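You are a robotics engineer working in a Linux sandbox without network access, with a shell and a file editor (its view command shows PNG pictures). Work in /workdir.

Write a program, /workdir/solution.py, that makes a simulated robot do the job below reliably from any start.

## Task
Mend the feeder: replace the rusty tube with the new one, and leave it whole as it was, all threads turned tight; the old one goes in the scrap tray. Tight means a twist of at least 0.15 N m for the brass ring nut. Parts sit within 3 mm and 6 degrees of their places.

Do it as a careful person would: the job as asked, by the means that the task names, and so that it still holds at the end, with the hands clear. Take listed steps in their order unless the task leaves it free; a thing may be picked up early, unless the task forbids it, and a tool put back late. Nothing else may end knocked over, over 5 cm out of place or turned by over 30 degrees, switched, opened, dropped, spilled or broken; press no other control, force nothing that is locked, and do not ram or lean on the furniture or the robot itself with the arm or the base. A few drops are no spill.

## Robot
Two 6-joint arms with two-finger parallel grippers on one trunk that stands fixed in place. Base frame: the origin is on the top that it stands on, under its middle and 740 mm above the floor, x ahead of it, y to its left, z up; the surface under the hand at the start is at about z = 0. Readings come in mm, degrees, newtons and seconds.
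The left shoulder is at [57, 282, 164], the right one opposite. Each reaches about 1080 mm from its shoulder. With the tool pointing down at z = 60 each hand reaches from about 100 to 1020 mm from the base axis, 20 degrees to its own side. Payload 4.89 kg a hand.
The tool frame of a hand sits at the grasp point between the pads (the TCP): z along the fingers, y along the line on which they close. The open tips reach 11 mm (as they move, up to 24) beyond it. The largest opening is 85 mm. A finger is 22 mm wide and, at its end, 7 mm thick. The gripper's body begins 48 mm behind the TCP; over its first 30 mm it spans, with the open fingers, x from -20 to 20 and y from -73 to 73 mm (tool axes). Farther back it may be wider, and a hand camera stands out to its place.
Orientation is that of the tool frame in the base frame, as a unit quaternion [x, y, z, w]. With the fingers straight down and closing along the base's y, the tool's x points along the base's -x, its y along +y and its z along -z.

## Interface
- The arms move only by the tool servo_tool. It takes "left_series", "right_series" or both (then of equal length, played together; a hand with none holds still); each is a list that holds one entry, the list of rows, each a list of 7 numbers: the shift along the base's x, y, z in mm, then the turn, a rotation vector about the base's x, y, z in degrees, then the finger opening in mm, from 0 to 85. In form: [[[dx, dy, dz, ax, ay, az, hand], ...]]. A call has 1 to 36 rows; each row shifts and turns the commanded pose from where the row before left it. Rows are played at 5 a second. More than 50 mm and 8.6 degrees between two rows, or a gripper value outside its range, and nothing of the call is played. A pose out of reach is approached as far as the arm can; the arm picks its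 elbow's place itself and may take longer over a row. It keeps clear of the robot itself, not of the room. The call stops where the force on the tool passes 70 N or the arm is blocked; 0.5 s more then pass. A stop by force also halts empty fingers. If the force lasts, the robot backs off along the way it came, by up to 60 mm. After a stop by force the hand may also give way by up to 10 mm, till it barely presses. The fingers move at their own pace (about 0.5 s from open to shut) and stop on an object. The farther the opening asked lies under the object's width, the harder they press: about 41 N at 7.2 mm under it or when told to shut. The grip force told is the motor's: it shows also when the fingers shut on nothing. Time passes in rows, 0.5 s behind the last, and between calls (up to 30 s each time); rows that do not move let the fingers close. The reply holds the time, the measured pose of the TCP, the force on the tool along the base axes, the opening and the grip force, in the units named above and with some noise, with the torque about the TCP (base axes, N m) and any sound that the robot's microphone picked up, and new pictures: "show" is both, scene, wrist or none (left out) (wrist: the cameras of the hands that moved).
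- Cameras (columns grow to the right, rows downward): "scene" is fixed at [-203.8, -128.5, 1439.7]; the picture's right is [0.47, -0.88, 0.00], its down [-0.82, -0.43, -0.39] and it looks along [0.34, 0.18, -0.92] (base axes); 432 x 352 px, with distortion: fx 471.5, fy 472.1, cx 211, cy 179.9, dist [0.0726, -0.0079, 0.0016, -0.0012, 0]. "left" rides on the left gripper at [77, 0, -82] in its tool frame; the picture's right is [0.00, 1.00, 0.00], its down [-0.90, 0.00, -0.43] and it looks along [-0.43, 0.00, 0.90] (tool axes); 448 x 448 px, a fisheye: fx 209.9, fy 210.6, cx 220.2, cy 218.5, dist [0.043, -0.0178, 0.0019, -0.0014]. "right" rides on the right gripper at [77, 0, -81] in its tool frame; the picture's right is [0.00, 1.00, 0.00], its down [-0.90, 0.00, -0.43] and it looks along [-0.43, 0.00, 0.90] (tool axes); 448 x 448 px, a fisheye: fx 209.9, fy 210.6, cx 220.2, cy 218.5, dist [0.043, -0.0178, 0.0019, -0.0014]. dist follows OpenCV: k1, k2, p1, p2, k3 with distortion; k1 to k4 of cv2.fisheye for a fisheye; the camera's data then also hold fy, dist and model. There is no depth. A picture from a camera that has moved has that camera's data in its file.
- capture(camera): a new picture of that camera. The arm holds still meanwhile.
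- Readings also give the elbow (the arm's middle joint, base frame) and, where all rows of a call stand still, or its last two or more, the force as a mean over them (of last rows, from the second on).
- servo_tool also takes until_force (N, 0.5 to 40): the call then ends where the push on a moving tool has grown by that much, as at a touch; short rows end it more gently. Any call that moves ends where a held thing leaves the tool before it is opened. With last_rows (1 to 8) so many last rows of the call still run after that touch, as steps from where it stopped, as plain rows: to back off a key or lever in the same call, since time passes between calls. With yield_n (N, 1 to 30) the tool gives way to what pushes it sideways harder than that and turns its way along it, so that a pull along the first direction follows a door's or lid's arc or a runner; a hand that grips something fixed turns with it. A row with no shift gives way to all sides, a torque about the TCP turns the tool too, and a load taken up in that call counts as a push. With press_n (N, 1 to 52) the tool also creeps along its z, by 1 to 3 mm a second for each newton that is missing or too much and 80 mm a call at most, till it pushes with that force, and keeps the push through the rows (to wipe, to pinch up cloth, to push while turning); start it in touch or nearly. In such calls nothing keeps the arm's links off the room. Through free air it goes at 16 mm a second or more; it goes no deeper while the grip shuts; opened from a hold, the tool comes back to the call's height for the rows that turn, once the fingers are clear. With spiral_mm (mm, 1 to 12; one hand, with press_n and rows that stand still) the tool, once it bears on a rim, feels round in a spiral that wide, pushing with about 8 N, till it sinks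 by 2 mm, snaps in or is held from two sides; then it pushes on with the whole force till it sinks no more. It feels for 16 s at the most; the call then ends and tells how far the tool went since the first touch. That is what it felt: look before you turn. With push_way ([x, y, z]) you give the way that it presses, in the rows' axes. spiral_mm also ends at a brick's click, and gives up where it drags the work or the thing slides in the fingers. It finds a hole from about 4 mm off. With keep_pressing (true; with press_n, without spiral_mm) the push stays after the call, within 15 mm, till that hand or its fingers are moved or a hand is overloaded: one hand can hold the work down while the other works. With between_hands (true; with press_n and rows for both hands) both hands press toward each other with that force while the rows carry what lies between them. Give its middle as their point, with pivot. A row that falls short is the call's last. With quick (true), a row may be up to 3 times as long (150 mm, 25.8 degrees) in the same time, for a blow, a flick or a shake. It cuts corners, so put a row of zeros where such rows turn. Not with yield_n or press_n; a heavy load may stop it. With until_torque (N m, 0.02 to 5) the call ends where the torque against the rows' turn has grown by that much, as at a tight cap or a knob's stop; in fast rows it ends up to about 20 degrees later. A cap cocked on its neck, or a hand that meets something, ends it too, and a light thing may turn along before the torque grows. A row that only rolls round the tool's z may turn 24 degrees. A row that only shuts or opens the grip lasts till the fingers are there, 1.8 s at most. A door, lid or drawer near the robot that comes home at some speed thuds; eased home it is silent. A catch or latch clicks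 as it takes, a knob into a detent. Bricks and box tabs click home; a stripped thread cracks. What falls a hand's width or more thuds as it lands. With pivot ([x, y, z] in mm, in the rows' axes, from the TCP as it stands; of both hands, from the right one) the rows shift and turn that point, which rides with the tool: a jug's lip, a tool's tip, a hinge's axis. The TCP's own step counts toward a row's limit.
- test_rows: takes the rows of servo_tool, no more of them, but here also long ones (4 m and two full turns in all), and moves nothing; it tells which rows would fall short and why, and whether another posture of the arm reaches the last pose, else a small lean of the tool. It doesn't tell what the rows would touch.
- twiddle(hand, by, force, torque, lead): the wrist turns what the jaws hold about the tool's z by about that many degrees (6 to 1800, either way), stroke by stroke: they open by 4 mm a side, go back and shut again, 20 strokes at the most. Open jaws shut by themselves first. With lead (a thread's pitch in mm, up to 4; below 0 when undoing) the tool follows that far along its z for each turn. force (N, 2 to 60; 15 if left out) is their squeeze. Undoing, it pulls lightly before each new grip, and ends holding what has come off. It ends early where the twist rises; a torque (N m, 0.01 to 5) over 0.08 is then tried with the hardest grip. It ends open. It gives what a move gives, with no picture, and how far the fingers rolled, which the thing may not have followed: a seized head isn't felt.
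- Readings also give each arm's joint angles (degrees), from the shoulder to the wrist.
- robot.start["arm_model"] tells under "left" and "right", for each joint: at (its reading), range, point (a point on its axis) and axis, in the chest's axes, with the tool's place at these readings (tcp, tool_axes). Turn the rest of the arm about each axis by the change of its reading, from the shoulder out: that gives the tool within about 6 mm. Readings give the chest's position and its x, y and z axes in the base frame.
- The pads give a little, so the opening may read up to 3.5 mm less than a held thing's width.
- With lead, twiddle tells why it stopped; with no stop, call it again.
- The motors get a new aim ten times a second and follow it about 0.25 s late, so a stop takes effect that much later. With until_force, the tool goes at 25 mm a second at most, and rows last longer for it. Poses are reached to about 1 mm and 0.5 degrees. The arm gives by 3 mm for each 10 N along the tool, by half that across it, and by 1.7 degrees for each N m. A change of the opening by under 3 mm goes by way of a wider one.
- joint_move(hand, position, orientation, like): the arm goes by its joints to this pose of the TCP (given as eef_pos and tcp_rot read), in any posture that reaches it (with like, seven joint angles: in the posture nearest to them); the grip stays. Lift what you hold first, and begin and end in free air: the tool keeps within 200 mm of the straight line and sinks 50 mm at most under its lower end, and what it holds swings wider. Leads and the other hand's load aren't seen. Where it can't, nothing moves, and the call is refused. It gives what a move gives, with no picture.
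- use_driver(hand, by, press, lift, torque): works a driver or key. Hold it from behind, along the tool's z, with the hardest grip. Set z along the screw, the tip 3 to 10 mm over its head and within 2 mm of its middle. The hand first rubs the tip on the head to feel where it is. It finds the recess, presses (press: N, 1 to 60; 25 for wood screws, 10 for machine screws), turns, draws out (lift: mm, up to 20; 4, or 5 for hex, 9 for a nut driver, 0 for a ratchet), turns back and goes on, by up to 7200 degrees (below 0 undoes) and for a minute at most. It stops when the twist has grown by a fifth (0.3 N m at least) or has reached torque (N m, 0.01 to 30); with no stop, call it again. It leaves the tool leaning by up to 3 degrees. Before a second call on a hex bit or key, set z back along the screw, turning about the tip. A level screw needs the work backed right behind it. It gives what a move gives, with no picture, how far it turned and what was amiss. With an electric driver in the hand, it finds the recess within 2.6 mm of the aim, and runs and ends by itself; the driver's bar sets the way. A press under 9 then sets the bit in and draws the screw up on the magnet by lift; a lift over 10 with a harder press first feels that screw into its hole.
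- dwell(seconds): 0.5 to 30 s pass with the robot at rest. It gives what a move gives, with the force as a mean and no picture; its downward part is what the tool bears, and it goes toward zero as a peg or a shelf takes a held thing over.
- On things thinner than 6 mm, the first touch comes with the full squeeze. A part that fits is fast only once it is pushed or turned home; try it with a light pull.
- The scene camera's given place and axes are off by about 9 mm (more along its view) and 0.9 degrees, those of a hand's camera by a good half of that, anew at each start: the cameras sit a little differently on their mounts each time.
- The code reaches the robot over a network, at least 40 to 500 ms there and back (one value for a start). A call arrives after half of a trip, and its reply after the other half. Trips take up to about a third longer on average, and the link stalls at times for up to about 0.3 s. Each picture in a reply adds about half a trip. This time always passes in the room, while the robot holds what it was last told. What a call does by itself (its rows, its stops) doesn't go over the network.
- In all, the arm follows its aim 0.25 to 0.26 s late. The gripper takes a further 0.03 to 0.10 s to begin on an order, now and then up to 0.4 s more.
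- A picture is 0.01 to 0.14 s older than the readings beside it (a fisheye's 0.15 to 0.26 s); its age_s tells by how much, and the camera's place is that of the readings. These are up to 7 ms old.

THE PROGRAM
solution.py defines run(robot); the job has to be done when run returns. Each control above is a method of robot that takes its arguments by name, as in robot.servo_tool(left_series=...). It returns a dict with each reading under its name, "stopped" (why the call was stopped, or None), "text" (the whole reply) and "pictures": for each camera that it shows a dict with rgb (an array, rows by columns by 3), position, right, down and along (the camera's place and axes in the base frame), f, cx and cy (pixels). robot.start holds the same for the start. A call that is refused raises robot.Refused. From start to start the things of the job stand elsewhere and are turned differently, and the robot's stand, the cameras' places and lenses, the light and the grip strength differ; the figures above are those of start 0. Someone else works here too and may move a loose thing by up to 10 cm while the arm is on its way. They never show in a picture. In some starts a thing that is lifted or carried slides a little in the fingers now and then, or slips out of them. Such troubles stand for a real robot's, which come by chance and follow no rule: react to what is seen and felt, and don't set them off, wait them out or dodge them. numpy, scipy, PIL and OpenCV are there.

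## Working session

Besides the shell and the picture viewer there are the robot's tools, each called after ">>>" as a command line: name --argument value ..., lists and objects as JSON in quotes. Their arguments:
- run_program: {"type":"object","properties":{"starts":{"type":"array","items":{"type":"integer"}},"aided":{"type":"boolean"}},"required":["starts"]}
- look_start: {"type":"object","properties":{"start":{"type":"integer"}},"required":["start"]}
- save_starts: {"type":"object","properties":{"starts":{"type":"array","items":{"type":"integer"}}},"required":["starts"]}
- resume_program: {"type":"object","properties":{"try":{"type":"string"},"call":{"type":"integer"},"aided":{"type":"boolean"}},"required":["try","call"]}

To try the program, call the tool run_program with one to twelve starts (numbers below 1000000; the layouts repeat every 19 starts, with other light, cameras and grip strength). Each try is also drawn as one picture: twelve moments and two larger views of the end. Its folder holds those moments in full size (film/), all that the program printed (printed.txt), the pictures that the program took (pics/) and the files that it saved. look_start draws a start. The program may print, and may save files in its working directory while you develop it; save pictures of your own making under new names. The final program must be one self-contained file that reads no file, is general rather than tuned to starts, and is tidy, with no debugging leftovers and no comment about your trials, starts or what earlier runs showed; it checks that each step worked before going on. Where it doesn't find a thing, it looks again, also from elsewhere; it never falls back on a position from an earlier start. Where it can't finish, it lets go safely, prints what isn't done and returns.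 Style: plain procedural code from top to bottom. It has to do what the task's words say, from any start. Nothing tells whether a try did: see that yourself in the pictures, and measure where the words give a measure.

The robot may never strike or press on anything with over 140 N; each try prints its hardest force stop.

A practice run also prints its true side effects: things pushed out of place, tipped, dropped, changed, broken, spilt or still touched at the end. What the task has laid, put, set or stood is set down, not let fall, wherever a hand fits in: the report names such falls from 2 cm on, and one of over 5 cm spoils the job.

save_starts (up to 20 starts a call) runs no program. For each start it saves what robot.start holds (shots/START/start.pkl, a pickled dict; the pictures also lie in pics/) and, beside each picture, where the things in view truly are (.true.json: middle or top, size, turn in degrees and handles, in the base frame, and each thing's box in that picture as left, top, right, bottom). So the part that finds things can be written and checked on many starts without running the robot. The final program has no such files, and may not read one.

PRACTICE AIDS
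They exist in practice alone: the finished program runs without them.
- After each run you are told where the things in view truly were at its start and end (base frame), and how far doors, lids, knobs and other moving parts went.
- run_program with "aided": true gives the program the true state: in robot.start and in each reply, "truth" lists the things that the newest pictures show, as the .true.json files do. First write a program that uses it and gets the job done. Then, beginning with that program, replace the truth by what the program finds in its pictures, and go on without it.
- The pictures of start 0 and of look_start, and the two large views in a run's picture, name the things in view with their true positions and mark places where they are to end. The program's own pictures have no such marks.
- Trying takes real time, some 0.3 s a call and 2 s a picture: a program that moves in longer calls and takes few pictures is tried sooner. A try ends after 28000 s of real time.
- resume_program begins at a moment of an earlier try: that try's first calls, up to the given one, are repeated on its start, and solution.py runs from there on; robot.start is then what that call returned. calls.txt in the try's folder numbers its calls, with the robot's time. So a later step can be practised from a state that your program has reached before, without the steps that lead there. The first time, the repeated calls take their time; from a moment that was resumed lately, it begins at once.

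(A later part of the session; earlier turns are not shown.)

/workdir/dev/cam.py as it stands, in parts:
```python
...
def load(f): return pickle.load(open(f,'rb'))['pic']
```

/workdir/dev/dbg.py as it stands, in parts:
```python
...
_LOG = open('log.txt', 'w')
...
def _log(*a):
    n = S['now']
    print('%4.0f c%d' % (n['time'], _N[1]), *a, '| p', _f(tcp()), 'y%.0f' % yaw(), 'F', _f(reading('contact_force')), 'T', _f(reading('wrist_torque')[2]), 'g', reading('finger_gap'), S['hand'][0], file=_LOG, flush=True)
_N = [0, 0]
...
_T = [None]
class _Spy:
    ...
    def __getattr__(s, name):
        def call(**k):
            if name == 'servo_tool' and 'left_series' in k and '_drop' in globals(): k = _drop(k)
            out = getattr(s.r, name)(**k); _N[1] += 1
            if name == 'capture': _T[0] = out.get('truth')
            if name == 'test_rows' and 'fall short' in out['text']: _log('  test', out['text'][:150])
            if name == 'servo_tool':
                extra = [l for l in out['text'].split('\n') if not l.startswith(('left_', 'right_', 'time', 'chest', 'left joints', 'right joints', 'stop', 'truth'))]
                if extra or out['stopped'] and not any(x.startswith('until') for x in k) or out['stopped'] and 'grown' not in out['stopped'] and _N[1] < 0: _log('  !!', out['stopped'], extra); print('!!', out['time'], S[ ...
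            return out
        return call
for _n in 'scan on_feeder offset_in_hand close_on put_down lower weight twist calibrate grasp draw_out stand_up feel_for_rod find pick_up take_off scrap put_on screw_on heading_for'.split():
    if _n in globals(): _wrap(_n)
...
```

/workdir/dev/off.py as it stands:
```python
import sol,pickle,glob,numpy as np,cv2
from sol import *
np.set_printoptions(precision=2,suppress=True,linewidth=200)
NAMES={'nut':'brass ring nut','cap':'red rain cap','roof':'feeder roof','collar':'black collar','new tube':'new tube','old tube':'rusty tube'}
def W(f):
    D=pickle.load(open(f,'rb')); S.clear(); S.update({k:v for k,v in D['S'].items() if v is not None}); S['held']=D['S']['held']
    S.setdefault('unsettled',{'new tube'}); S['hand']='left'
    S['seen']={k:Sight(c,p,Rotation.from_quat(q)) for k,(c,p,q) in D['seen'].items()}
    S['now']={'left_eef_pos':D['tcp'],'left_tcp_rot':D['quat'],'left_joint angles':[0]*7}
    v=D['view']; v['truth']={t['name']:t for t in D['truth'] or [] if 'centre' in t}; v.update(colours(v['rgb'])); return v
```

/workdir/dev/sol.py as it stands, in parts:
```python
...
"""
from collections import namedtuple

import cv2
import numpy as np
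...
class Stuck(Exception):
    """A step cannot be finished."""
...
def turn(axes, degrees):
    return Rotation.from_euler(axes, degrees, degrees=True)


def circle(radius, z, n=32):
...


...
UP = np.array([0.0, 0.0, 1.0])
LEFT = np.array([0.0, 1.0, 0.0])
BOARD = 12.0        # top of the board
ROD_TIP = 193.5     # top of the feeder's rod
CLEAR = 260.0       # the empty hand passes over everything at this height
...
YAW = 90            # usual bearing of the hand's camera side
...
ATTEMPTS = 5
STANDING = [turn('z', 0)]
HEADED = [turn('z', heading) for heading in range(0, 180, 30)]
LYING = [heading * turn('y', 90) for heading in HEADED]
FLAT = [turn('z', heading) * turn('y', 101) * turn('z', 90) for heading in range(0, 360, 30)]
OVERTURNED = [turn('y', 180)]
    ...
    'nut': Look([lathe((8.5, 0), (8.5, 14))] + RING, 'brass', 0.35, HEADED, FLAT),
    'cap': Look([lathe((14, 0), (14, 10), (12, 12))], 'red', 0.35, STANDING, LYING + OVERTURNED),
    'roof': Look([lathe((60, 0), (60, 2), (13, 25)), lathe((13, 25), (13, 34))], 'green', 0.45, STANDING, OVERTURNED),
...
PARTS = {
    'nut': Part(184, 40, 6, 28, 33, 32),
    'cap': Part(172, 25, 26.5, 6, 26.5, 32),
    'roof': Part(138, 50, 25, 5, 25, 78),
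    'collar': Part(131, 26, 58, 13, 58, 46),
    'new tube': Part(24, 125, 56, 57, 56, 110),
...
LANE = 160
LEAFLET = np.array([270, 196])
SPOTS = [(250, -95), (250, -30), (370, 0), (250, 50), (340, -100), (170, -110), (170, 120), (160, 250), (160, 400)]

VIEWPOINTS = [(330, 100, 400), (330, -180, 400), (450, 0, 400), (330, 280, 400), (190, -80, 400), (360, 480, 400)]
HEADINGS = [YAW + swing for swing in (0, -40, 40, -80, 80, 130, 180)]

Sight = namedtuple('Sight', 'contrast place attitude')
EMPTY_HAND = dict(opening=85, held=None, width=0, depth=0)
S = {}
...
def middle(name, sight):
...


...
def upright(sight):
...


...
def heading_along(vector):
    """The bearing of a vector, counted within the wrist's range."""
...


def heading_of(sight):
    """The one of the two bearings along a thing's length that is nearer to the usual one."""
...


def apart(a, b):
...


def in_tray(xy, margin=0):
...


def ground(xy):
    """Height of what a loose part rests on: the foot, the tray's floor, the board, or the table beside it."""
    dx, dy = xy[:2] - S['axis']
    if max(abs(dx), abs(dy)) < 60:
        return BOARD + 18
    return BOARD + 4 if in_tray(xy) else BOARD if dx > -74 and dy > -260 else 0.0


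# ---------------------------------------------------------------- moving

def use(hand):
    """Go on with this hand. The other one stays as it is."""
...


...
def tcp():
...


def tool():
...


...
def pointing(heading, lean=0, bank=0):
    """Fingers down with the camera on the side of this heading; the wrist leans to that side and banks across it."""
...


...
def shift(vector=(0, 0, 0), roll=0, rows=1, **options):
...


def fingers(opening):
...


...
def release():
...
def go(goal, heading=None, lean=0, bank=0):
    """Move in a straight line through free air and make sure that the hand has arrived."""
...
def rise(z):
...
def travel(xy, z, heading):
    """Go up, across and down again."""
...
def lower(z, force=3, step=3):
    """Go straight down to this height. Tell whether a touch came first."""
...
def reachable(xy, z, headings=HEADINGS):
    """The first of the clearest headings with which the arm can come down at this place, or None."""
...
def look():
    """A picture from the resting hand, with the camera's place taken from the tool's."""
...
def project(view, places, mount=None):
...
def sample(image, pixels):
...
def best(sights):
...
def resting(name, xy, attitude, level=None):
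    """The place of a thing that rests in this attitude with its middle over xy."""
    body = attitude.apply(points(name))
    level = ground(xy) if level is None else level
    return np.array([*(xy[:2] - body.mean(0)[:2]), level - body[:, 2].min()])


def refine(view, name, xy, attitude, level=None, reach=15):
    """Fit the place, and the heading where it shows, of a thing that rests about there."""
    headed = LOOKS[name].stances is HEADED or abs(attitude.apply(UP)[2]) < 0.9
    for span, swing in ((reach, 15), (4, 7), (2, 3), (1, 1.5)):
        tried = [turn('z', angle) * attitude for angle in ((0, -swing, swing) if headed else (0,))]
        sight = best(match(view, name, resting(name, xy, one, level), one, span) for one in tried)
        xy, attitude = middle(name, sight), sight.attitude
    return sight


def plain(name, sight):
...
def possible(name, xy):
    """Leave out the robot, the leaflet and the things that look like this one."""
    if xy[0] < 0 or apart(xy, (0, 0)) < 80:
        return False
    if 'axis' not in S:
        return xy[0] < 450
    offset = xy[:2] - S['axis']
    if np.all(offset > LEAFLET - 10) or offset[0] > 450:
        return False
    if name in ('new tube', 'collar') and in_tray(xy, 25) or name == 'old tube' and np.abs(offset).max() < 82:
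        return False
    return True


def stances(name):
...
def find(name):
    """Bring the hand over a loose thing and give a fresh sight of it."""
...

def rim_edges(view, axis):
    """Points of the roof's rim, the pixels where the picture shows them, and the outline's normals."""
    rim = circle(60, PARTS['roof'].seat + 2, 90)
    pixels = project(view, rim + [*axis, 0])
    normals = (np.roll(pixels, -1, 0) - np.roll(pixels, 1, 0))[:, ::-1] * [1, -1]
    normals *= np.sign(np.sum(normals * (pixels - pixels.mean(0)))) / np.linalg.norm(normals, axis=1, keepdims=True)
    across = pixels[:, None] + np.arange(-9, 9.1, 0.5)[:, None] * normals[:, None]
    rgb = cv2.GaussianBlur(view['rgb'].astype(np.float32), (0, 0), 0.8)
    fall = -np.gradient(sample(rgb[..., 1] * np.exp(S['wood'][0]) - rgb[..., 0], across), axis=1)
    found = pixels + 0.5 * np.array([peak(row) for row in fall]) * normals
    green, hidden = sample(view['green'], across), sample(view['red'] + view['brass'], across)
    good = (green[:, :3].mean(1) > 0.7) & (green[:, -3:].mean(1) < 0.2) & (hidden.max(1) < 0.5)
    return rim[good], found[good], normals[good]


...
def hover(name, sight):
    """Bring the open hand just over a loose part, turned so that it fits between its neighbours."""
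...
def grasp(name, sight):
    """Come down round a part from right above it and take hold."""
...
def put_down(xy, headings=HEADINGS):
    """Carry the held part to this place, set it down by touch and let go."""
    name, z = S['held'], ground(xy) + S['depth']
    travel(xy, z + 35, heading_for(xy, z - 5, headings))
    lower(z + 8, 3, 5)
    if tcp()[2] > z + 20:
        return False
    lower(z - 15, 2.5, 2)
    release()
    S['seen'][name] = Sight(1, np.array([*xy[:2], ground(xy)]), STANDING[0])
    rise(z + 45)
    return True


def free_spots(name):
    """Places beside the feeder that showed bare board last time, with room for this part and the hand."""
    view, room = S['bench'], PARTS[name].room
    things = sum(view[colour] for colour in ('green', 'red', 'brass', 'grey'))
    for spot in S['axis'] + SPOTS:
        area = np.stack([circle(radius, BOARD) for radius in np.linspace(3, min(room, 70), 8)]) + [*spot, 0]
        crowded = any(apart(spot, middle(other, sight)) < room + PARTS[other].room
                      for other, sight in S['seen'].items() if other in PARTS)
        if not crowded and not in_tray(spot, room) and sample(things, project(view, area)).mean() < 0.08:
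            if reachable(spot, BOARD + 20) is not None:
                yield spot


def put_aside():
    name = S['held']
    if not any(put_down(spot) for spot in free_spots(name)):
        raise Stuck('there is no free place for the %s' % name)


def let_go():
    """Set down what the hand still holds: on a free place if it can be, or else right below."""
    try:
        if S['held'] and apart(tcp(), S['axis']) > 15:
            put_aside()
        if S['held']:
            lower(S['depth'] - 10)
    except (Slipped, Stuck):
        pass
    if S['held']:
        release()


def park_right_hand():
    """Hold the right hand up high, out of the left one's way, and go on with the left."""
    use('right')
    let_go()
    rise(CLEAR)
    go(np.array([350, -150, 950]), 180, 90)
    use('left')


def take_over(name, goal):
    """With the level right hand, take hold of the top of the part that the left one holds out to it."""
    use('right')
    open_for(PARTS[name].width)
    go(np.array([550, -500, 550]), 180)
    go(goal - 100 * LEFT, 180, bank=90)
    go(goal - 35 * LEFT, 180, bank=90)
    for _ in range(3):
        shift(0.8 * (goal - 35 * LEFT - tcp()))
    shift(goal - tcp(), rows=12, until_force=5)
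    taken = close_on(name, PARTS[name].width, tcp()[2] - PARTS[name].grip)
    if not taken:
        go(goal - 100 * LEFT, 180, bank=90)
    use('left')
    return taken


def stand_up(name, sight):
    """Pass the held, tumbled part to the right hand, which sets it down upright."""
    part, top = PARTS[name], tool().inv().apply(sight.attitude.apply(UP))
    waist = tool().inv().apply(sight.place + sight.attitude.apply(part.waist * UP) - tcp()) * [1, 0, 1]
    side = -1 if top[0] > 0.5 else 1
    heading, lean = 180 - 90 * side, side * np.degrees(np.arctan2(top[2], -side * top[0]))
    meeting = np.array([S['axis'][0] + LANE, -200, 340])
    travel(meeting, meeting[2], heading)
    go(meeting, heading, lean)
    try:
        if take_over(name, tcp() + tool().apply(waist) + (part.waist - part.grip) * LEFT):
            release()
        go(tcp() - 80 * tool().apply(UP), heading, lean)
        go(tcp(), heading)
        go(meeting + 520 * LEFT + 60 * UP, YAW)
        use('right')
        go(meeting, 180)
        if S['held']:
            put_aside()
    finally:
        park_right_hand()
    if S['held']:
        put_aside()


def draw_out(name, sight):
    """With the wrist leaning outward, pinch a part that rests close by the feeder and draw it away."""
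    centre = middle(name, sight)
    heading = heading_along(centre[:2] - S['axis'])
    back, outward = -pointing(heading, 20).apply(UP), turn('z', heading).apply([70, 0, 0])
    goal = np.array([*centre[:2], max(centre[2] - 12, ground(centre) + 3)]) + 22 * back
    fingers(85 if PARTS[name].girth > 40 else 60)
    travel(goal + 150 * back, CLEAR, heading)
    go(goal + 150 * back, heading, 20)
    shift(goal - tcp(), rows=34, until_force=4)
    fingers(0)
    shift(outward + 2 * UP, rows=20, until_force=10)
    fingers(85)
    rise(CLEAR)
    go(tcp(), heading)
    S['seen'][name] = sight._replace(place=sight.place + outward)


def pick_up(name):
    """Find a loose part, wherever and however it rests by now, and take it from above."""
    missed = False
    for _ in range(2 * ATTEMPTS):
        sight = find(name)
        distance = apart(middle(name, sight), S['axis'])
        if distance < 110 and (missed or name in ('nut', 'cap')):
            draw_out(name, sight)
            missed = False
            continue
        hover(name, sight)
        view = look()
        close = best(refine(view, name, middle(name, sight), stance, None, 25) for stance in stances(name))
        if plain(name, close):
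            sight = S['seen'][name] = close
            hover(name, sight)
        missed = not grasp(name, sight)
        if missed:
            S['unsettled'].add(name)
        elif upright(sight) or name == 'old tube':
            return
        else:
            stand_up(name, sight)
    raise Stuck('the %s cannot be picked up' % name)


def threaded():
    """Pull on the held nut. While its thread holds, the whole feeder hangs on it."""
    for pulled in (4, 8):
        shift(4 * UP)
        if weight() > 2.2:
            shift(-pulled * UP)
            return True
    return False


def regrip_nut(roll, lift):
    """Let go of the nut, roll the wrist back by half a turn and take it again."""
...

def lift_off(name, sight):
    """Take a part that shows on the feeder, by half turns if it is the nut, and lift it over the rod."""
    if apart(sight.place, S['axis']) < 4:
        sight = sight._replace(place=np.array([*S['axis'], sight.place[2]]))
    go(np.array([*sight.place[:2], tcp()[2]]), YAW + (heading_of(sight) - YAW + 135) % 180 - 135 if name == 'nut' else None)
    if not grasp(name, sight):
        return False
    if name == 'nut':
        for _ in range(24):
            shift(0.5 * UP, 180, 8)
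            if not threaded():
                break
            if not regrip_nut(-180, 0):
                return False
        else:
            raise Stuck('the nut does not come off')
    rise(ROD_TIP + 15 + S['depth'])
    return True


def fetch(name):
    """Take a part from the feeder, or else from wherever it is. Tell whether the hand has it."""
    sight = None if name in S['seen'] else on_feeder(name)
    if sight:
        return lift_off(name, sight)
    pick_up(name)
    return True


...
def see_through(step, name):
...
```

```bash
cd /workdir/dev; cat > t12.py <<'E'
from off import *
rows=[]
for f in sorted(glob.glob('../runs/0[012]*/v*.pkl')):
    d=pickle.load(open(f,'rb'))
    t=[t for t in d.get('truth') or [] if t['name']=='red rain cap' and 'centre' in t]
    if not t or d['S']['held'] or d['S'].get('axis') is None: continue
    t=t[0]
    if t['centre'][2]>20 or apart(t['centre'],d['tcp'])>12 or d['tcp'][2]>100: continue
    try: v=W(f)
    except Exception as e: continue
    s=refine(v,'cap',np.array(t['centre'],float),STANDING[0],None,5)
    g=lambda r,z: sample(v['white'],project(v,circle(r,z)+s.place)[None]).ravel()
    print(f[8:],t['tilt'],'%.2f'%s.contrast,'%.2f %.2f'%(np.median(g(8,12))-np.median(g(12.6,11)), np.median(g(8,12))-np.median(g(4.4,12))))
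E
python t12.py | sort -k4 -n | awk 'NR<=12 || NR%6==0'
```

```text
020_start0/v021.pkl 180 0.85 -0.04 0.42
020_start105/v014.pkl 180 0.81 -0.04 0.36
011_start12/v025.pkl 0 0.77 0.30 0.10
011_start3/v025.pkl 0 0.79 0.30 0.04
020_start102/v014.pkl 0 0.76 0.33 0.07
011_start10/v025.pkl 0 0.79 0.34 0.05
020_start0/v014.pkl 0 0.80 0.36 0.03
013_start9/v026.pkl 0 0.79 0.39 0.08
011_start1/v025.pkl 0 0.79 0.41 0.04
014_start101/v026.pkl 0 0.79 0.41 0.05
013_start11/v040.pkl 0 0.80 0.42 0.07
014_start108/v026.pkl 0 0.81 0.43 0.05
014_start107/v026.pkl 0 0.78 0.46 0.06
013_start14/v039.pkl 0 0.77 0.52 0.03
014_start111/v026.pkl 0 0.79 0.57 0.02
```

```bash
cd /workdir/dev; cp sol.py sol_v3.py; python - <<'E'
s=open('sol.py').read()
def rep(a,b,n=1):
    global s
    assert s.count(a)==n,(a,s.count(a)); s=s.replace(a,b)
def between(a,b,new):
    global s
    i=s.index(a); j=s.index(b,i); s=s[:i]+new+s[j:]
rep("from collections import namedtuple\n","from collections import namedtuple\nfrom contextlib import suppress\n")
rep("LYING = [heading * turn('y', 90) for heading in HEADED]","LYING = [heading * turn('y', -90) for heading in HEADED]")
rep("'red', 0.35, STANDING, LYING + OVERTURNED)","'red', 0.35, STANDING, LYING)")
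rep("SPOTS = [(250, -95), (250, -30), (370, 0), (250, 50), (340, -100), (170, -110), (170, 120), (160, 250), (160, 400)]\n",
    "SPOTS = [(250, -95), (250, -30), (370, 0), (250, 50), (340, -100), (170, -190), (290, -190), (170, 120), (160, 250), (160, 400)]\n")
rep("HEADINGS = [YAW + swing","WAITING = np.array([550, -500, 550])\nHEADINGS = [YAW + swing")
between("def ground(xy):","# ---------------------------------------------------------------- moving",
'''def ground(name, xy):
    """Height of what a loose part rests on: the feeder's roof or foot, the tray's floor, the board, or the table."""
    dx, dy = xy[:2] - S['axis']
    if name in ('nut', 'cap') and np.hypot(dx, dy) < 60:
        return PARTS['roof'].seat + 2 + (60 - np.hypot(dx, dy)) / 2
    if max(abs(dx), abs(dy)) < 60:
        return BOARD + 18
    return BOARD + 4 if in_tray(xy) else BOARD if dx > -74 and dy > -260 else 0.0


''')
rep("level = ground(xy) if level is None else level","level = ground(name, xy) if level is None else level")
rep("if xy[0] < 0 or apart(xy, (0, 0)) < 80:","if xy[0] < 0 or abs(xy[1]) > 600 or apart(xy, (0, 0)) < 80:")
rep('''def refine(view''','''def turned_over(name, sight):
    attitude = sight.attitude * OVERTURNED[0]
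    return Sight(sight.contrast, resting(name, middle(name, sight), attitude), attitude)


def refine(view''')
rep('''def rim_edges(view''','''def look_closely(name, sight):
    """Fit a part anew from just above it. From here a small one also shows better how it rests."""
    view = look()
    attitudes = stances(name) if name in ('nut', 'cap', 'collar') else [sight.attitude]
    close = best(refine(view, name, middle(name, sight), attitude, None, 25) for attitude in attitudes)
    if name == 'cap' and name in S['unsettled'] and upright(close):
        # Its top is chamfered at the edge, its underside at the hole.
        edge, mouth = np.median(sample(view['white'], project(view, close.place + [circle(12.6, 11), circle(4.4, 12)])), axis=1)
        close = turned_over(name, close) if edge > mouth + 0.1 else close
    return close if plain(name, close) else sight


def rim_edges(view''')
rep("name, z = S['held'], ground(xy) + S['depth']\n","name = S['held']\n    z = ground(name, xy) + S['depth']\n")
rep("np.array([*xy[:2], ground(xy)])","np.array([*xy[:2], ground(name, xy)])")
between("def free_spots(name):","def put_aside():",
'''def free_spots(name):
    """Places beside the feeder with room for this part and the hand, first those that showed bare board."""
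    view, room = S['bench'], PARTS[name].room
    things = sum(view[colour] for colour in ('green', 'red', 'brass', 'grey'))
    area = np.stack([circle(radius, BOARD) for radius in np.linspace(3, min(room, 70), 8)])
    for spot in sorted(S['axis'] + SPOTS, key=lambda spot: max(sample(things, project(view, area + [*spot, 0])).mean(), 0.08)):
        crowded = any(apart(spot, middle(other, sight)) < room + PARTS[other].room
                      for other, sight in S['seen'].items() if other in PARTS)
        if not crowded and not in_tray(spot, room - 10) and reachable(spot, BOARD + 20) is not None:
            yield spot


''')
between("def let_go():","def take_over(",
'''def let_go():
    """Set down what the hand still holds: on a free place if it can be, or else right below."""
    with suppress(Slipped, Stuck):
        if S['held'] and apart(tcp(), S['axis']) > 15:
            put_aside()
    with suppress(Slipped):
        if S['held']:
            lower(S['depth'] - 10)
            release()


def park_right_hand():
    """Hold the right hand up high, out of the left one's way, and go on with the left."""
    use('right')
    let_go()
    rise(CLEAR)
    go(WAITING, 180)
    go(np.array([350, -150, 950]), 180, 90)
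    use('left')


''')
rep("go(np.array([550, -500, 550]), 180)","go(WAITING, 180)")
between("    try:\n        if take_over(","def threaded():",
'''    if take_over(name, tcp() + tool().apply(waist) + (part.waist - part.grip) * LEFT):
        release()
        go(tcp() - 80 * tool().apply(UP), heading, lean)
        go(tcp(), heading)
        go(meeting + 520 * LEFT + 60 * UP, YAW)
        use('right')
        with suppress(Slipped):
            go(meeting, 180)
    park_right_hand()
    if S['held']:
        go(meeting, heading)
        put_aside()


def draw_out(name, sight):
    """With the wrist leaning outward, pinch a part that rests close by the feeder and set it down farther off."""
    centre = middle(name, sight)
    heading = heading_along(centre[:2] - S['axis'])
    back, outward = -pointing(heading, 30).apply(UP), turn('z', heading).apply([LANE + 10 - apart(centre, S['axis']), 0, 0])
    goal = np.array([*centre[:2], max(centre[2] - 12, ground(name, centre) + 7)])
    goal += 22 * back + (goal[2] - centre[2]) * np.array([*back[:2], 0]) / back[2]
    fingers(85 if PARTS[name].girth > 40 else 60)
    travel(goal + 150 * back, CLEAR, heading)
    go(goal + 150 * back, heading, 30)
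    shift(goal - tcp(), rows=34, until_force=4)
    fingers(0)
    shift(35 * UP, rows=7, until_force=8)
    shift(outward, rows=25, until_force=8)
    lower(20, 3, 4)
    fingers(85)
    rise(CLEAR)
    go(tcp(), heading)
    S['seen'][name] = sight._replace(place=resting(name, centre + outward, sight.attitude))


def pick_up(name):
    """Find a loose part, wherever and however it rests by now, and take it from above."""
    missed = False
    for _ in range(2 * ATTEMPTS):
        sight = find(name)
        if apart(middle(name, sight), S['axis']) < 140 and (missed or name in ('nut', 'cap')):
            draw_out(name, sight)
            missed = False
            continue
        if missed and name == 'roof' and upright(sight) == was_upright:
            # A roof that rests askew looks much the same either way up.
            sight = turned_over(name, sight)
        hover(name, sight)
        sight = S['seen'][name] = look_closely(name, sight)
        hover(name, sight)
        missed, was_upright = not grasp(name, sight), upright(sight)
        if missed:
            S['unsettled'].add(name)
        elif was_upright or name == 'old tube':
            return
        else:
            stand_up(name, sight)
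    raise Stuck('the %s cannot be picked up' % name)


''')
rep("    missed = False\n    for _ in range(2 * ATTEMPTS):","    missed = was_upright = False\n    for _ in range(2 * ATTEMPTS):")
between("def lift_off(name, sight):","def fetch(name):",
'''def unscrew():
    """Undo the held nut by half turns until it lifts off. Tell whether it does; if not, it has been let go."""
    for stroke in range(24):
        if not threaded():
            return True
        if stroke and not regrip_nut(-180, 0):
            return False
        if shift(0.5 * UP, 180, 8, until_torque=0.4 if stroke else 2):
            release()
            return False
    raise Stuck('the nut does not come off')


def lift_off(name, sight):
    """Take a part that shows on the feeder and lift it over the rod."""
    if apart(sight.place, S['axis']) < 4:
        sight = sight._replace(place=np.array([*S['axis'], sight.place[2]]))
    go(np.array([*sight.place[:2], tcp()[2]]), YAW + (heading_of(sight) - YAW + 135) % 180 - 135 if name == 'nut' else None)
    if not grasp(name, sight) or name == 'nut' and not unscrew():
        return False
    rise(ROD_TIP + 15 + S['depth'])
    return True


''')
rep("    let_go()\n    rise(400)","    for hand in ('right', 'left'):\n        use(hand)\n        let_go()\n    rise(400)")
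open('sol.py','w').write(s)
E
grep -n "ground(" sol.py; python -c "import sol"
cat > stress.py <<'E'

_PLANS = [{'nut': 4, 'cap': 4}, {'cap': 2, 'roof': 3, 'collar': 3}, {'collar': 2, 'old tube': 2, 'new tube': 3}]
_NAMES = {'nut':'brass ring nut','cap':'red rain cap','roof':'feeder roof','collar':'black collar','new tube':'new tube','old tube':'rusty tube'}
def _stress(robot):
    seed = int(abs(np.array(robot.start['pictures']['scene']['position'])).sum() * 100)
    rng = np.random.default_rng(seed + _SALT)
    plan = _PLANS[_WHICH[int(robot.start['left_eef_pos'][0] * 10) % len(_WHICH)]]
    S.clear()
    S.update(EMPTY_HAND, hand='left', robot=_Spy(robot), now=robot.start, mount=np.zeros(6), seen={}, unsettled={'new tube'})
    park_right_hand(); see_through(find_feeder, 'roof')
    order = ['nut', 'cap', 'roof', 'collar', 'old tube', 'new tube']
    for name in order[:max(order.index(n) for n in plan) + 1]:
        if name not in plan:
            see_through(take_off, name); continue
        see_through(fetch, name)
        for k in range(plan[name]):
            tube = 'tube' in name
            d = rng.uniform(5, 75) if rng.random() < 0.5 else rng.uniform(75, 170); lean = 0; speed = rng.choice([-20, 0, 20]) if d < 150 else 0
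            if rng.random() < 0.2 and not tube: d, lean, speed = 170, 70, 0
            xy = S['axis'] + (d, 0)
            z = ROD_TIP + 15 + S['depth']
            try:
                travel(xy - (2 * speed, 0), z, YAW); go(np.array([*(xy - (2 * speed, 0)), z]), YAW, lean)
                S['held'] = None
                S['now'] = S['robot'].servo_tool(left_series=[[[int(speed), 0, 0, 0, 0, 0, 0]] + [[int(speed), 0, 0, 0, 0, 0, min(85, S['width'] + 20)]] * 2 + [[0, 0, 0, 0, 0, 0, 85]] * 2])
            except Slipped: pass
            S['unsettled'].add(name); release(); shift(rows=5); rise(CLEAR); go(tcp(), YAW); look()
            t = [t for t in _T[0] if t['name'] == _NAMES[name] and 'centre' in t]
            S['what'] = '%s d%.0f v%d l%d -> %s v%d' % (name, d, speed, lean, (np.round(t[0]['centre'] - np.array([*S['axis'], 0])).astype(int).tolist(), t[0]['tilt']) if t else '?', _N[0])
            _log('DROP', S['what']); t0 = S['now']['time']
            see_through(fetch, name)
            look(); t = [t for t in _T[0] if t['name'] == _NAMES[name] and 'centre' in t]
            print('ok %s %.0fs t%s' % (S['what'], S['now']['time'] - t0, t[0]['tilt'] if t else '?'))
        if name == 'old tube':
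            see_through(lambda n: (S['held'] or fetch(n)) and put_down(S['seen']['tray'].place), name)
        else:
            see_through(lambda n: (S['held'] or fetch(n)) and (put_aside() or True), name)
def run(robot):
    try: _stress(robot)
    except Exception as e:
        import traceback; traceback.print_exc(file=_LOG); _LOG.flush()
        print('FAIL', S.get('what'), repr(e)[:100])
E
python - <<'E'
s=open('dbg.py').read()
s=s.replace("'stop', 'truth'))]","'stop', 'truth', 'hardest'))]")
s=s.replace("print('!!', out['time'], S['held'], str(out['stopped'])[:60], str(extra)[:90])","(extra != ['heard: thud'] or S['held']) and print('!!', out['time'], S['held'], str(out['stopped'])[15:60], str(extra)[:70])")
s=s.replace("'scan on_feeder","'scan look_closely on_feeder")
open('dbg.py','w').write(s)
E
(cat sol.py dbg.py; echo "_SALT=1; _WHICH=[0,1,2]"; cat stress.py) > ../solution.py; python - <<'E'
import pickle,glob
print({int(f.split('/')[-2]): int(pickle.load(open(f,'rb'))['left_eef_pos'][0]*10)%3 for f in sorted(glob.glob('/workdir/shots/*/start.pkl'))})
E
```

```text
143:def ground(name, xy):
439:    level = ground(name, xy) if level is None else level
653:    z = ground(name, xy) + S['depth']
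660:    S['seen'][name] = Sight(1, np.array([*xy[:2], ground(name, xy)]), STANDING[0])
749:    goal = np.array([*centre[:2], max(centre[2] - 12, ground(name, centre) + 7)])
{0: 1, 1: 2, 10: 0, 11: 1, 12: 0, 13: 2, 14: 1, 15: 2, 16: 2, 17: 1, 18: 0, 2: 1, 3: 0, 4: 0, 5: 0, 6: 0, 7: 2, 8: 0, 9: 2}
```

>>> run_program --starts '[3,4,5,10,0,2,14,11,1,9,13,7]' --aided true

```text
start 3: the program ran to its end; ended at 1683 s after 1011 calls; force stops 0; side effects: none; picture: runs/023_start3/film.png
truly, at the start (base frame, mm): new tube middle [272.0, 240.0, 69.0], turned -30.0 degrees; feeder roof middle [225.0, 20.0, 155.0], turned -90.0 degrees; red rain cap middle [225.0, 20.0, 178.0], turned -90.0 degrees; brass ring nut middle [225.0, 20.0, 206.0], turned -90.0 degrees; rusty tube middle [225.0, 20.0, 81.0], turned -90.0 degrees; scrap tray top [225.0, -158.0, 16.0], turned -90.0 degrees; leaflet middle [592.0, 426.0, 145.0], turned -90.0 degrees; nut feeder job board middle [421.0, 200.0, 11.0], turned -90.0 degrees
truly, at the end (base frame, mm): feeder roof middle [224.0, 20.0, 155.0], turned -92.0 degrees; red rain cap middle [475.0, -10.0, 18.0], turned -71.0 degrees; brass ring nut middle [475.0, -75.0, 34.0], turned 90.0 degrees; rusty tube middle [225.0, 21.0, 81.0], turned -90.0 degrees; scrap tray top [225.0, -158.0, 16.0], turned -90.0 degrees; nut feeder job board middle [421.0, 200.0, 11.0], turned -90.0 degrees; feeder foot middle [225.0, 21.0, 103.0], turned -90.0 degrees; scrap tray middle [225.0, -158.0, 27.0], turned -90.0 degrees; leaflet middle [592.0, 426.0, 145.0], turned -90.0 degrees
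ok nut d170 v0 l70 -> ([195, 86, 19], 101) v7 165s t0
ok nut d30 v20 l0 -> ([109, 30, 19], 101) v17 344s t0
ok nut d166 v0 l0 -> ([167, -2, 34], 0) v34 53s t0
ok nut d98 v0 l0 -> ([119, 113, 19], 101) v42 164s t0
ok cap d27 v-20 l0 -> ([167, -9, 18], 180) v53 162s t0
ok cap d170 v0 l70 -> ([110, 90, 25], 90) v63 271s t0
ok cap d170 v0 l70 -> ([171, 54, 18], 0) v75 54s t0
ok cap d153 v0 l0 -> ([155, -1, 18], 0) v83 59s t0

start 4: the program ran to its end; ended at 1598 s after 1116 calls; force stops 0; side effects: none; picture: runs/023_start4/film.png
truly, at the start (base frame, mm): new tube middle [171.0, 187.0, 69.0], turned -7.0 degrees; feeder roof middle [225.0, -30.0, 155.0], turned -90.0 degrees; red rain cap middle [225.0, -30.0, 178.0], turned -90.0 degrees; brass ring nut middle [225.0, -30.0, 206.0], turned -90.0 degrees; rusty tube middle [225.0, -30.0, 81.0], turned -90.0 degrees; scrap tray top [225.0, -208.0, 16.0], turned -90.0 degrees; nut feeder job board middle [421.0, 150.0, 11.0], turned -90.0 degrees; leaflet middle [592.0, 376.0, 145.0], turned -90.0 degrees
truly, at the end (base frame, mm): new tube middle [171.0, 187.0, 69.0], turned -7.0 degrees; feeder roof middle [224.0, -30.0, 155.0], turned -89.0 degrees; red rain cap middle [113.0, 27.0, 6.0], turned 93.0 degrees; brass ring nut middle [476.0, -125.0, 34.0], turned 90.0 degrees; rusty tube middle [225.0, -30.0, 81.0], turned -90.0 degrees; scrap tray top [225.0, -208.0, 16.0], turned -90.0 degrees; feeder foot middle [225.0, -30.0, 103.0], turned -90.0 degrees; scrap tray middle [225.0, -208.0, 27.0], turned -90.0 degrees
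ok nut d19 v0 l0 -> ([135, 3, 19], 101) v7 208s t0
ok nut d46 v-20 l0 -> ([161, 40, 19], 101) v20 144s t0
ok nut d167 v0 l0 -> ([148, 35, 19], 101) v31 142s t0
ok nut d43 v0 l0 -> ([166, 75, 19], 101) v41 139s t0
ok cap d101 v20 l0 -> ([92, -1, 18], 0) v53 141s t0
ok cap d162 v0 l0 -> ([162, 0, 18], 0) v66 40s t0
ok cap d100 v20 l0 -> ([96, 0, 18], 0) v74 74s t0
!! 1240.5 None  ["left hand out of reach, approached as far as the arm can: row 3 (row
!! 1262.0 None  ["left hand out of reach, approached as far as the arm can: row 7 (row
!! 1262.9 None  ["left hand out of reach, approached as far as the arm can: row 2 (row
!! 1277.1 None  ["left hand out of reach, approached as far as the arm can: row 4 (row
!! 1278.9 None  ["left hand out of reach, approached as far as the arm can: row 2 (row
!! 1315.3 None  ["left hand out of reach, approached as far as the arm can: row 2 (row
!! 1352.4 None  ["left hand out of reach, approached as far as the arm can: row 3 (row
!! 1374.5 None  ["left hand out of reach, approached as far as the arm can: row 8 (row
!! 1375.4 None  ["left hand out of reach, approached as far as the arm can: row 2 (row
!! 1390.0 None  ["left hand out of reach, approached as far as the arm can: row 2 (row
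!! 1427.4 None  ["left hand out of reach, approached as far as the arm can: row 2 (row
!! 1463.8 None  ["left hand out of reach, approached as far as the arm can: row 2 (row
!! 1501.2 None  ["left hand out of reach, approached as far as the arm can: row 3 (row
!! 1537.6 None  ["left hand out of reach, approached as far as the arm can: row 1 (row
!! 1574.6 None  ["left hand out of reach, approached as far as the arm can: row 2 (row
FAIL cap d7 v20 l0 -> ([-112, 57, 6], 0) v83 Stuck('the cap cannot be picked up')

start 5: the program ran to its end; ended at 1440 s after 1025 calls; force stops 0; side effects: none; picture: runs/023_start5/film.png
truly, at the start (base frame, mm): new tube middle [242.0, 335.0, 69.0], turned -49.0 degrees; feeder roof middle [225.0, 70.0, 155.0], turned -90.0 degrees; red rain cap middle [225.0, 70.0, 178.0], turned -90.0 degrees; brass ring nut middle [225.0, 70.0, 206.0], turned -90.0 degrees; rusty tube middle [225.0, 70.0, 81.0], turned -90.0 degrees; scrap tray top [225.0, -108.0, 16.0], turned -90.0 degrees; leaflet middle [592.0, 476.0, 145.0], turned -90.0 degrees; nut feeder job board middle [421.0, 250.0, 11.0], turned -90.0 degrees
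truly, at the end (base frame, mm): feeder roof middle [224.0, 70.0, 155.0], turned -90.0 degrees; red rain cap middle [474.0, 39.0, 18.0], turned -68.0 degrees; brass ring nut middle [475.0, -26.0, 34.0], turned -90.0 degrees; rusty tube middle [224.0, 70.0, 81.0], turned -90.0 degrees; scrap tray top [225.0, -108.0, 16.0], turned -90.0 degrees; nut feeder job board middle [421.0, 250.0, 11.0], turned -90.0 degrees; feeder foot middle [225.0, 70.0, 103.0], turned -90.0 degrees; scrap tray middle [225.0, -108.0, 27.0], turned -90.0 degrees; leaflet middle [592.0, 476.0, 145.0], turned -90.0 degrees
ok nut d43 v20 l0 -> ([225, -95, 19], 101) v7 174s t0
ok nut d57 v0 l0 -> ([204, 91, 19], 101) v18 154s t0
ok nut d125 v20 l0 -> ([120, -1, 34], 0) v28 89s t0
!! 734.6 nut 12 (left hand): the held thing left the tool; []
ok nut d111 v0 l0 -> ([90, 112, 19], 101) v37 210s t0
ok cap d164 v0 l0 -> ([164, 0, 18], 0) v54 49s t0
ok cap d11 v-20 l0 -> ([197, -1, 18], 0) v62 144s t0
ok cap d115 v0 l0 -> ([115, 0, 18], 0) v76 170s t0
ok cap d60 v-20 l0 -> ([98, 0, 18], 0) v87 83s t0

start 10: the program ran to its end; ended at 1318 s after 901 calls; force stops 0; side effects: none; picture: runs/023_start10/film.png
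truly, at the start (base frame, mm): new tube middle [229.0, 226.0, 69.0], turned 142.0 degrees; feeder roof middle [225.0, 20.0, 155.0], turned -90.0 degrees; red rain cap middle [225.0, 20.0, 178.0], turned -90.0 degrees; brass ring nut middle [225.0, 20.0, 206.0], turned -90.0 degrees; rusty tube middle [225.0, 20.0, 81.0], turned -90.0 degrees; scrap tray top [225.0, -158.0, 16.0], turned -90.0 degrees; leaflet middle [592.0, 426.0, 145.0], turned -90.0 degrees; nut feeder job board middle [421.0, 200.0, 11.0], turned -90.0 degrees
truly, at the end (base frame, mm): new tube middle [229.0, 226.0, 69.0], turned 142.0 degrees; feeder roof middle [224.0, 20.0, 155.0], turned -90.0 degrees; red rain cap middle [594.0, 20.0, 18.0], turned -76.0 degrees; brass ring nut middle [475.0, -76.0, 34.0], turned 90.0 degrees; rusty tube middle [224.0, 20.0, 81.0], turned -90.0 degrees; scrap tray top [225.0, -158.0, 16.0], turned -90.0 degrees; nut feeder job board middle [421.0, 200.0, 11.0], turned -90.0 degrees; feeder foot middle [225.0, 20.0, 103.0], turned -90.0 degrees; leaflet middle [592.0, 426.0, 145.0], turned -90.0 degrees; scrap tray middle [225.0, -158.0, 27.0], turned -90.0 degrees
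ok nut d45 v-20 l0 -> ([261, 3, 19], 101) v7 156s t0
ok nut d82 v0 l0 -> ([83, -1, 34], 0) v18 81s t0
ok nut d40 v-20 l0 -> ([259, 50, 19], 101) v27 142s t0
ok nut d14 v-20 l0 -> ([236, 57, 19], 101) v37 150s t0
ok cap d170 v0 l70 -> ([172, 20, 18], 180) v49 133s t0
ok cap d131 v20 l0 -> ([119, -1, 18], 0) v59 81s t0
ok cap d123 v20 l0 -> ([113, 1, 18], 0) v68 83s t0
ok cap d170 v0 l70 -> ([253, -33, 18], 180) v77 140s t0

start 0: the program ran to its end; ended at 1165 s after 856 calls; force stops 0; side effects: nf roof was dropped, not set down; picture: runs/023_start0/film.png
truly, at the start (base frame, mm): new tube middle [158.0, 192.0, 69.0], turned -54.0 degrees; feeder roof middle [225.0, 20.0, 155.0], turned -90.0 degrees; red rain cap middle [225.0, 20.0, 178.0], turned -90.0 degrees; brass ring nut middle [225.0, 20.0, 206.0], turned -90.0 degrees; rusty tube middle [225.0, 20.0, 81.0], turned -90.0 degrees; scrap tray top [225.0, -158.0, 16.0], turned -90.0 degrees; leaflet middle [592.0, 426.0, 145.0], turned -90.0 degrees; nut feeder job board middle [421.0, 200.0, 11.0], turned -90.0 degrees
truly, at the end (base frame, mm): new tube middle [158.0, 192.0, 69.0], turned -54.0 degrees; black collar middle [565.0, -79.0, 22.0], turned 74.0 degrees; feeder roof middle [395.0, 142.0, 29.0], turned 143.0 degrees; brass ring nut middle [475.0, -10.0, 34.0], turned -92.0 degrees; rusty tube middle [224.0, 21.0, 81.0], turned -91.0 degrees; scrap tray top [225.0, -158.0, 16.0], turned -90.0 degrees; nut feeder job board middle [421.0, 200.0, 11.0], turned -90.0 degrees; scrap tray middle [225.0, -158.0, 27.0], turned -90.0 degrees; feeder foot middle [225.0, 20.0, 103.0], turned -90.0 degrees
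ok cap d170 v0 l70 -> ([228, 90, 18], 180) v8 151s t0
ok cap d5 v20 l0 -> ([141, 6, 18], 0) v18 50s t0
ok roof d136 v0 l0 -> ([136, 0, 29], 0) v27 51s t0
ok roof d57 v0 l0 -> ([112, -7, 29], 180) v35 150s t0
ok roof d47 v0 l0 -> ([180, 4, 29], 180) v45 146s t0
ok collar d41 v-20 l0 -> ([160, -2, 22], 0) v56 51s t0
ok collar d94 v20 l0 -> ([110, 2, 22], 0) v64 55s t0
ok collar d66 v0 l0 -> ([94, 1, 22], 2) v72 54s t2

start 2: the program ran to its end; ended at 989 s after 772 calls; force stops 0; side effects: nf roof was dropped, not set down; picture: runs/023_start2/film.png
truly, at the start (base frame, mm): new tube middle [207.0, 227.0, 69.0], turned 70.0 degrees; feeder roof middle [225.0, -30.0, 155.0], turned -90.0 degrees; red rain cap middle [225.0, -30.0, 178.0], turned -90.0 degrees; brass ring nut middle [225.0, -30.0, 206.0], turned -90.0 degrees; rusty tube middle [225.0, -30.0, 81.0], turned -90.0 degrees; scrap tray top [225.0, -208.0, 16.0], turned -90.0 degrees; leaflet middle [592.0, 376.0, 145.0], turned -90.0 degrees; nut feeder job board middle [421.0, 150.0, 11.0], turned -90.0 degrees
truly, at the end (base frame, mm): new tube middle [207.0, 227.0, 69.0], turned 70.0 degrees; black collar middle [475.0, 22.0, 22.0], turned 105.0 degrees; feeder roof middle [594.0, -29.0, 29.0], turned 2.0 degrees; red rain cap middle [488.0, -62.0, 18.0], turned 12.0 degrees; brass ring nut middle [476.0, -124.0, 34.0], turned 90.0 degrees; rusty tube middle [224.0, -30.0, 81.0], turned -90.0 degrees; scrap tray top [225.0, -208.0, 16.0], turned -90.0 degrees; nut feeder job board middle [421.0, 150.0, 11.0], turned -90.0 degrees; feeder foot middle [225.0, -30.0, 103.0], turned -90.0 degrees; scrap tray middle [225.0, -208.0, 27.0], turned -90.0 degrees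; leaflet middle [592.0, 376.0, 145.0], turned -90.0 degrees
ok cap d170 v0 l70 -> ([168, 148, 25], 90) v8 142s t0
ok cap d163 v0 l0 -> ([163, 0, 18], 0) v18 42s t0
ok roof d63 v20 l0 -> ([178, 0, 29], 180) v27 143s t0
ok roof d149 v0 l0 -> ([148, 0, 29], 0) v37 41s t0
ok roof d170 v0 l70 -> ([172, -124, 29], 0) v45 47s t0
ok collar d70 v-20 l0 -> ([93, -1, 22], 2) v54 51s t3
ok collar d147 v0 l0 -> ([148, 1, 22], 0) v62 50s t0
ok collar d103 v20 l0 -> ([101, 0, 22], 0) v70 47s t0

start 14: the program ran to its end; ended at 1414 s after 892 calls; force stops 0; side effects: nf roof was dropped, not set down; picture: runs/023_start14/film.png
truly, at the start (base frame, mm): new tube middle [296.0, 137.0, 69.0], turned 76.0 degrees; feeder roof middle [225.0, 20.0, 155.0], turned -90.0 degrees; red rain cap middle [225.0, 20.0, 178.0], turned -90.0 degrees; brass ring nut middle [225.0, 20.0, 206.0], turned -90.0 degrees; rusty tube middle [225.0, 20.0, 81.0], turned -90.0 degrees; scrap tray top [225.0, -158.0, 16.0], turned -90.0 degrees
truly, at the end (base frame, mm): new tube middle [296.0, 137.0, 69.0], turned 76.0 degrees; black collar middle [564.0, 193.0, 22.0], turned -46.0 degrees; feeder roof middle [594.0, 21.0, 29.0], turned 51.0 degrees; red rain cap middle [565.0, -50.0, 18.0], turned -61.0 degrees; brass ring nut middle [475.0, -76.0, 34.0], turned -90.0 degrees; rusty tube middle [224.0, 20.0, 81.0], turned -90.0 degrees; scrap tray top [225.0, -158.0, 16.0], turned -90.0 degrees; nut feeder job board middle [421.0, 200.0, 11.0], turned -90.0 degrees; leaflet middle [598.0, 431.0, 145.0], turned -88.0 degrees; feeder foot middle [224.0, 20.0, 103.0], turned -90.0 degrees
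ok cap d138 v0 l0 -> ([136, 0, 18], 0) v8 97s t0
ok cap d9 v0 l0 -> ([94, -8, 18], 180) v17 203s t0
ok roof d17 v-20 l0 -> ([186, -2, 29], 180) v29 172s t0
ok roof d170 v0 l70 -> ([168, -156, 29], 0) v39 56s t0
ok roof d152 v0 l0 -> ([153, 0, 29], 0) v47 57s t0
ok collar d156 v0 l0 -> ([156, -1, 22], 0) v56 63s t0
FAIL collar d31 v20 l0 -> ([339, 176, 23], 4) v64 Stuck('the collar cannot be picked up')

start 11: the program ran to its end; ended at 868 s after 623 calls; force stops 0; side effects: nf roof was dropped, not set down; picture: runs/023_start11/film.png
truly, at the start (base frame, mm): new tube middle [124.0, 84.0, 27.0], turned -93.0 degrees; feeder roof middle [275.0, -130.0, 155.0], turned -90.0 degrees; red rain cap middle [275.0, -130.0, 178.0], turned -90.0 degrees; brass ring nut middle [275.0, -130.0, 206.0], turned -90.0 degrees; rusty tube middle [275.0, -130.0, 81.0], turned -90.0 degrees; scrap tray top [275.0, -308.0, 16.0], turned -90.0 degrees; nut feeder job board middle [471.0, 50.0, 11.0], turned -90.0 degrees
truly, at the end (base frame, mm): new tube middle [124.0, 84.0, 27.0], turned -93.0 degrees; black collar middle [275.0, -130.0, 141.0], turned -90.0 degrees; feeder roof middle [646.0, -133.0, 29.0], turned -40.0 degrees; red rain cap middle [607.0, -217.0, 18.0], turned -23.0 degrees; brass ring nut middle [524.0, -224.0, 34.0], turned 90.0 degrees; rusty tube middle [274.0, -130.0, 81.0], turned -90.0 degrees; scrap tray top [275.0, -308.0, 16.0], turned -90.0 degrees
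ok cap d53 v20 l0 -> ([204, -13, 18], 180) v8 160s t0
ok cap d150 v0 l0 -> ([150, 0, 18], 0) v19 58s t0
!! 538.6 roof 7 (left hand): the held thing left the tool;  ['heard: thud']
ok roof d139 v-20 l0 -> ([211, 2, 29], 0) v28 53s t0
ok roof d155 v0 l0 -> ([155, 0, 29], 0) v36 52s t0
FAIL roof d75 v20 l0 -> ([141, 5, 29], 180) v44 Stuck('the roof is nowhere to be seen')

start 1: the program ran to its end; ended at 1979 s after 1397 calls; force stops 1, the hardest at 79 N; side effects: none; picture: runs/023_start1/film.png
truly, at the start (base frame, mm): new tube middle [156.0, 138.0, 69.0], turned -129.0 degrees; feeder roof middle [225.0, 20.0, 155.0], turned -90.0 degrees; red rain cap middle [225.0, 20.0, 178.0], turned -90.0 degrees; brass ring nut middle [225.0, 20.0, 206.0], turned -90.0 degrees; rusty tube middle [225.0, 20.0, 81.0], turned -90.0 degrees; scrap tray top [225.0, -158.0, 16.0], turned -90.0 degrees; leaflet middle [592.0, 426.0, 145.0], turned -90.0 degrees; nut feeder job board middle [421.0, 200.0, 11.0], turned -90.0 degrees
truly, at the end (base frame, mm): new tube middle [418.0, -352.0, 28.0], turned 177.0 degrees; black collar middle [477.0, 74.0, 22.0], turned -21.0 degrees; feeder roof middle [597.0, 21.0, 29.0], turned -90.0 degrees; red rain cap middle [598.0, -88.0, 18.0], turned -106.0 degrees; brass ring nut middle [484.0, -77.0, 34.0], turned -121.0 degrees; rusty tube middle [229.0, -184.0, 57.0], turned -8.0 degrees; scrap tray top [225.0, -160.0, 16.0], turned -90.0 degrees; leaflet middle [563.0, 492.0, 145.0], turned -101.0 degrees; nut feeder job board middle [421.0, 200.0, 11.0], turned -90.0 degrees
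ok collar d91 v-20 l0 -> ([106, -1, 22], 0) v10 50s t0
!! 404.0 collar 7 (left hand): the held thing left the tool;  []
ok collar d170 v0 l70 -> ([170, 2, 22], 0) v18 54s t0
ok old tube d40 v0 l0 -> ([253, -14, 40], 90) v27 63s t90
ok old tube d81 v0 l0 -> ([249, -55, 40], 90) v35 56s t90
ok new tube d167 v0 l0 -> ([255, -7, 40], 90) v45 155s t0
!! 901.3 new tube 12 (left hand): the held thing left the tool; []
ok new tube d86 v20 l0 -> ([159, -22, 69], 0) v56 55s t0
!! 1083.3 new tube 24 (left hand): the held thing left the tool; []
!! 1636.6 new tube 12 (left hand): the held thing left the tool; ['heard: thud']
!! 1717.3 new tube  ['heard: thud']
!! 1796.9 None 1 (left hand): the force on the tool passed i []
FAIL new tube d92 v20 l0 -> ([185, -66, 40], 90) v64 Stuck('the new tube is nowhere to be seen')

start 9: the program ran to its end; ended at 792 s after 464 calls; force stops 0; side effects: nf rusty is still touched; picture: runs/023_start9/film.png
truly, at the start (base frame, mm): new tube middle [231.0, 111.0, 69.0], turned 123.0 degrees; feeder roof middle [275.0, -130.0, 155.0], turned -90.0 degrees; red rain cap middle [275.0, -130.0, 178.0], turned -90.0 degrees; brass ring nut middle [275.0, -130.0, 206.0], turned -90.0 degrees; rusty tube middle [275.0, -130.0, 81.0], turned -90.0 degrees; scrap tray top [275.0, -308.0, 16.0], turned -90.0 degrees; nut feeder job board middle [471.0, 50.0, 11.0], turned -90.0 degrees
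truly, at the end (base frame, mm): new tube middle [231.0, 111.0, 69.0], turned 122.0 degrees; black collar middle [525.0, -78.0, 22.0], turned -90.0 degrees; feeder roof middle [648.0, -131.0, 29.0], turned -90.0 degrees; brass ring nut middle [525.0, -225.0, 34.0], turned 90.0 degrees; rusty tube middle [276.0, -290.0, 66.0], turned -171.0 degrees; scrap tray middle [275.0, -308.0, 27.0], turned -90.0 degrees; feeder foot middle [275.0, -130.0, 103.0], turned -90.0 degrees; nut feeder job board middle [471.0, 50.0, 11.0], turned -90.0 degrees
ok collar d157 v0 l0 -> ([156, 1, 22], 0) v10 64s t0
ok collar d13 v-20 l0 -> ([175, -5, 22], 0) v18 63s t0
!! 583.9 None  ['heard: thud, thud']
ok old tube d26 v0 l0 -> ([309, 71, 40], 90) v27 76s t90
ok old tube d16 v0 l0 -> ([86, 177, 40], 90) v35 67s t90
FAIL old tube d16 v0 l0 -> ([86, 177, 40], 90) v35 Stuck('it does not work out with the old tube')

start 13: the program ran to its end; ended at 1544 s after 1077 calls; force stops 1, the hardest at 70 N; side effects: none; picture: runs/023_start13/film.png
truly, at the start (base frame, mm): new tube middle [262.0, 222.0, 69.0], turned 50.0 degrees; feeder roof middle [225.0, 20.0, 155.0], turned -90.0 degrees; red rain cap middle [225.0, 20.0, 178.0], turned -90.0 degrees; brass ring nut middle [225.0, 20.0, 206.0], turned -90.0 degrees; rusty tube middle [225.0, 20.0, 81.0], turned -90.0 degrees; scrap tray top [225.0, -158.0, 16.0], turned -90.0 degrees; leaflet middle [592.0, 426.0, 145.0], turned -90.0 degrees; nut feeder job board middle [421.0, 200.0, 11.0], turned -90.0 degrees
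truly, at the end (base frame, mm): new tube middle [380.0, 290.0, 40.0], turned -180.0 degrees; black collar middle [474.0, 73.0, 22.0], turned -38.0 degrees; feeder roof middle [595.0, 20.0, 29.0], turned -88.0 degrees; red rain cap middle [486.0, -34.0, 18.0], turned -145.0 degrees; brass ring nut middle [473.0, -77.0, 34.0], turned 90.0 degrees; rusty tube middle [218.0, -128.0, 58.0], turned 19.0 degrees; nut feeder job board middle [421.0, 200.0, 11.0], turned -90.0 degrees; leaflet middle [592.0, 426.0, 145.0], turned -90.0 degrees; feeder foot middle [225.0, 20.0, 103.0], turned -90.0 degrees
!! 344.2 None 1 (left hand): the force on the tool passed i []
ok collar d63 v-20 l0 -> ([75, -2, 33], 37) v10 129s t0
ok collar d170 v0 l70 -> ([166, -53, 22], 0) v21 43s t0
ok old tube d41 v20 l0 -> ([0, 0, 81], 0) v30 19s t0
ok old tube d35 v-20 l0 -> ([256, -20, 40], 90) v33 54s t90
FAIL new tube d63 v20 l0 -> ([133, 0, 40], 90) v43 Stuck('the new tube cannot be picked up')

start 7: the program ran to its end; ended at 1580 s after 1066 calls; force stops 0; side effects: none; picture: runs/023_start7/film.png
truly, at the start (base frame, mm): new tube middle [258.0, 159.0, 69.0], turned 137.0 degrees; feeder roof middle [225.0, 20.0, 155.0], turned -90.0 degrees; red rain cap middle [225.0, 20.0, 178.0], turned -90.0 degrees; brass ring nut middle [225.0, 20.0, 206.0], turned -90.0 degrees; rusty tube middle [225.0, 20.0, 81.0], turned -90.0 degrees; scrap tray top [225.0, -158.0, 16.0], turned -90.0 degrees; leaflet middle [592.0, 426.0, 145.0], turned -90.0 degrees; nut feeder job board middle [421.0, 200.0, 11.0], turned -90.0 degrees
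truly, at the end (base frame, mm): new tube middle [405.0, 288.0, 40.0], turned 0.0 degrees; black collar middle [488.0, 72.0, 22.0], turned -40.0 degrees; feeder roof middle [595.0, 19.0, 29.0], turned -89.0 degrees; red rain cap middle [476.0, -9.0, 18.0], turned -92.0 degrees; brass ring nut middle [477.0, -76.0, 34.0], turned 94.0 degrees; rusty tube middle [225.0, -125.0, 58.0], turned 52.0 degrees; nut feeder job board middle [421.0, 200.0, 11.0], turned -90.0 degrees; leaflet middle [592.0, 426.0, 145.0], turned -90.0 degrees; feeder foot middle [224.0, 20.0, 103.0], turned -90.0 degrees
ok collar d147 v20 l0 -> ([140, -1, 22], 0) v10 52s t0
ok collar d29 v20 l0 -> ([1, 1, 141], 0) v18 16s t0
ok old tube d47 v-20 l0 -> ([218, -100, 40], 90) v22 64s t90
ok old tube d68 v-20 l0 -> ([212, 33, 39], 90) v30 51s t90
ok new tube d160 v0 l0 -> ([161, 1, 69], 0) v40 44s t0
FAIL new tube d52 v-20 l0 -> ([139, 1, 40], 90) v48 Stuck('the new tube cannot be picked up')
```

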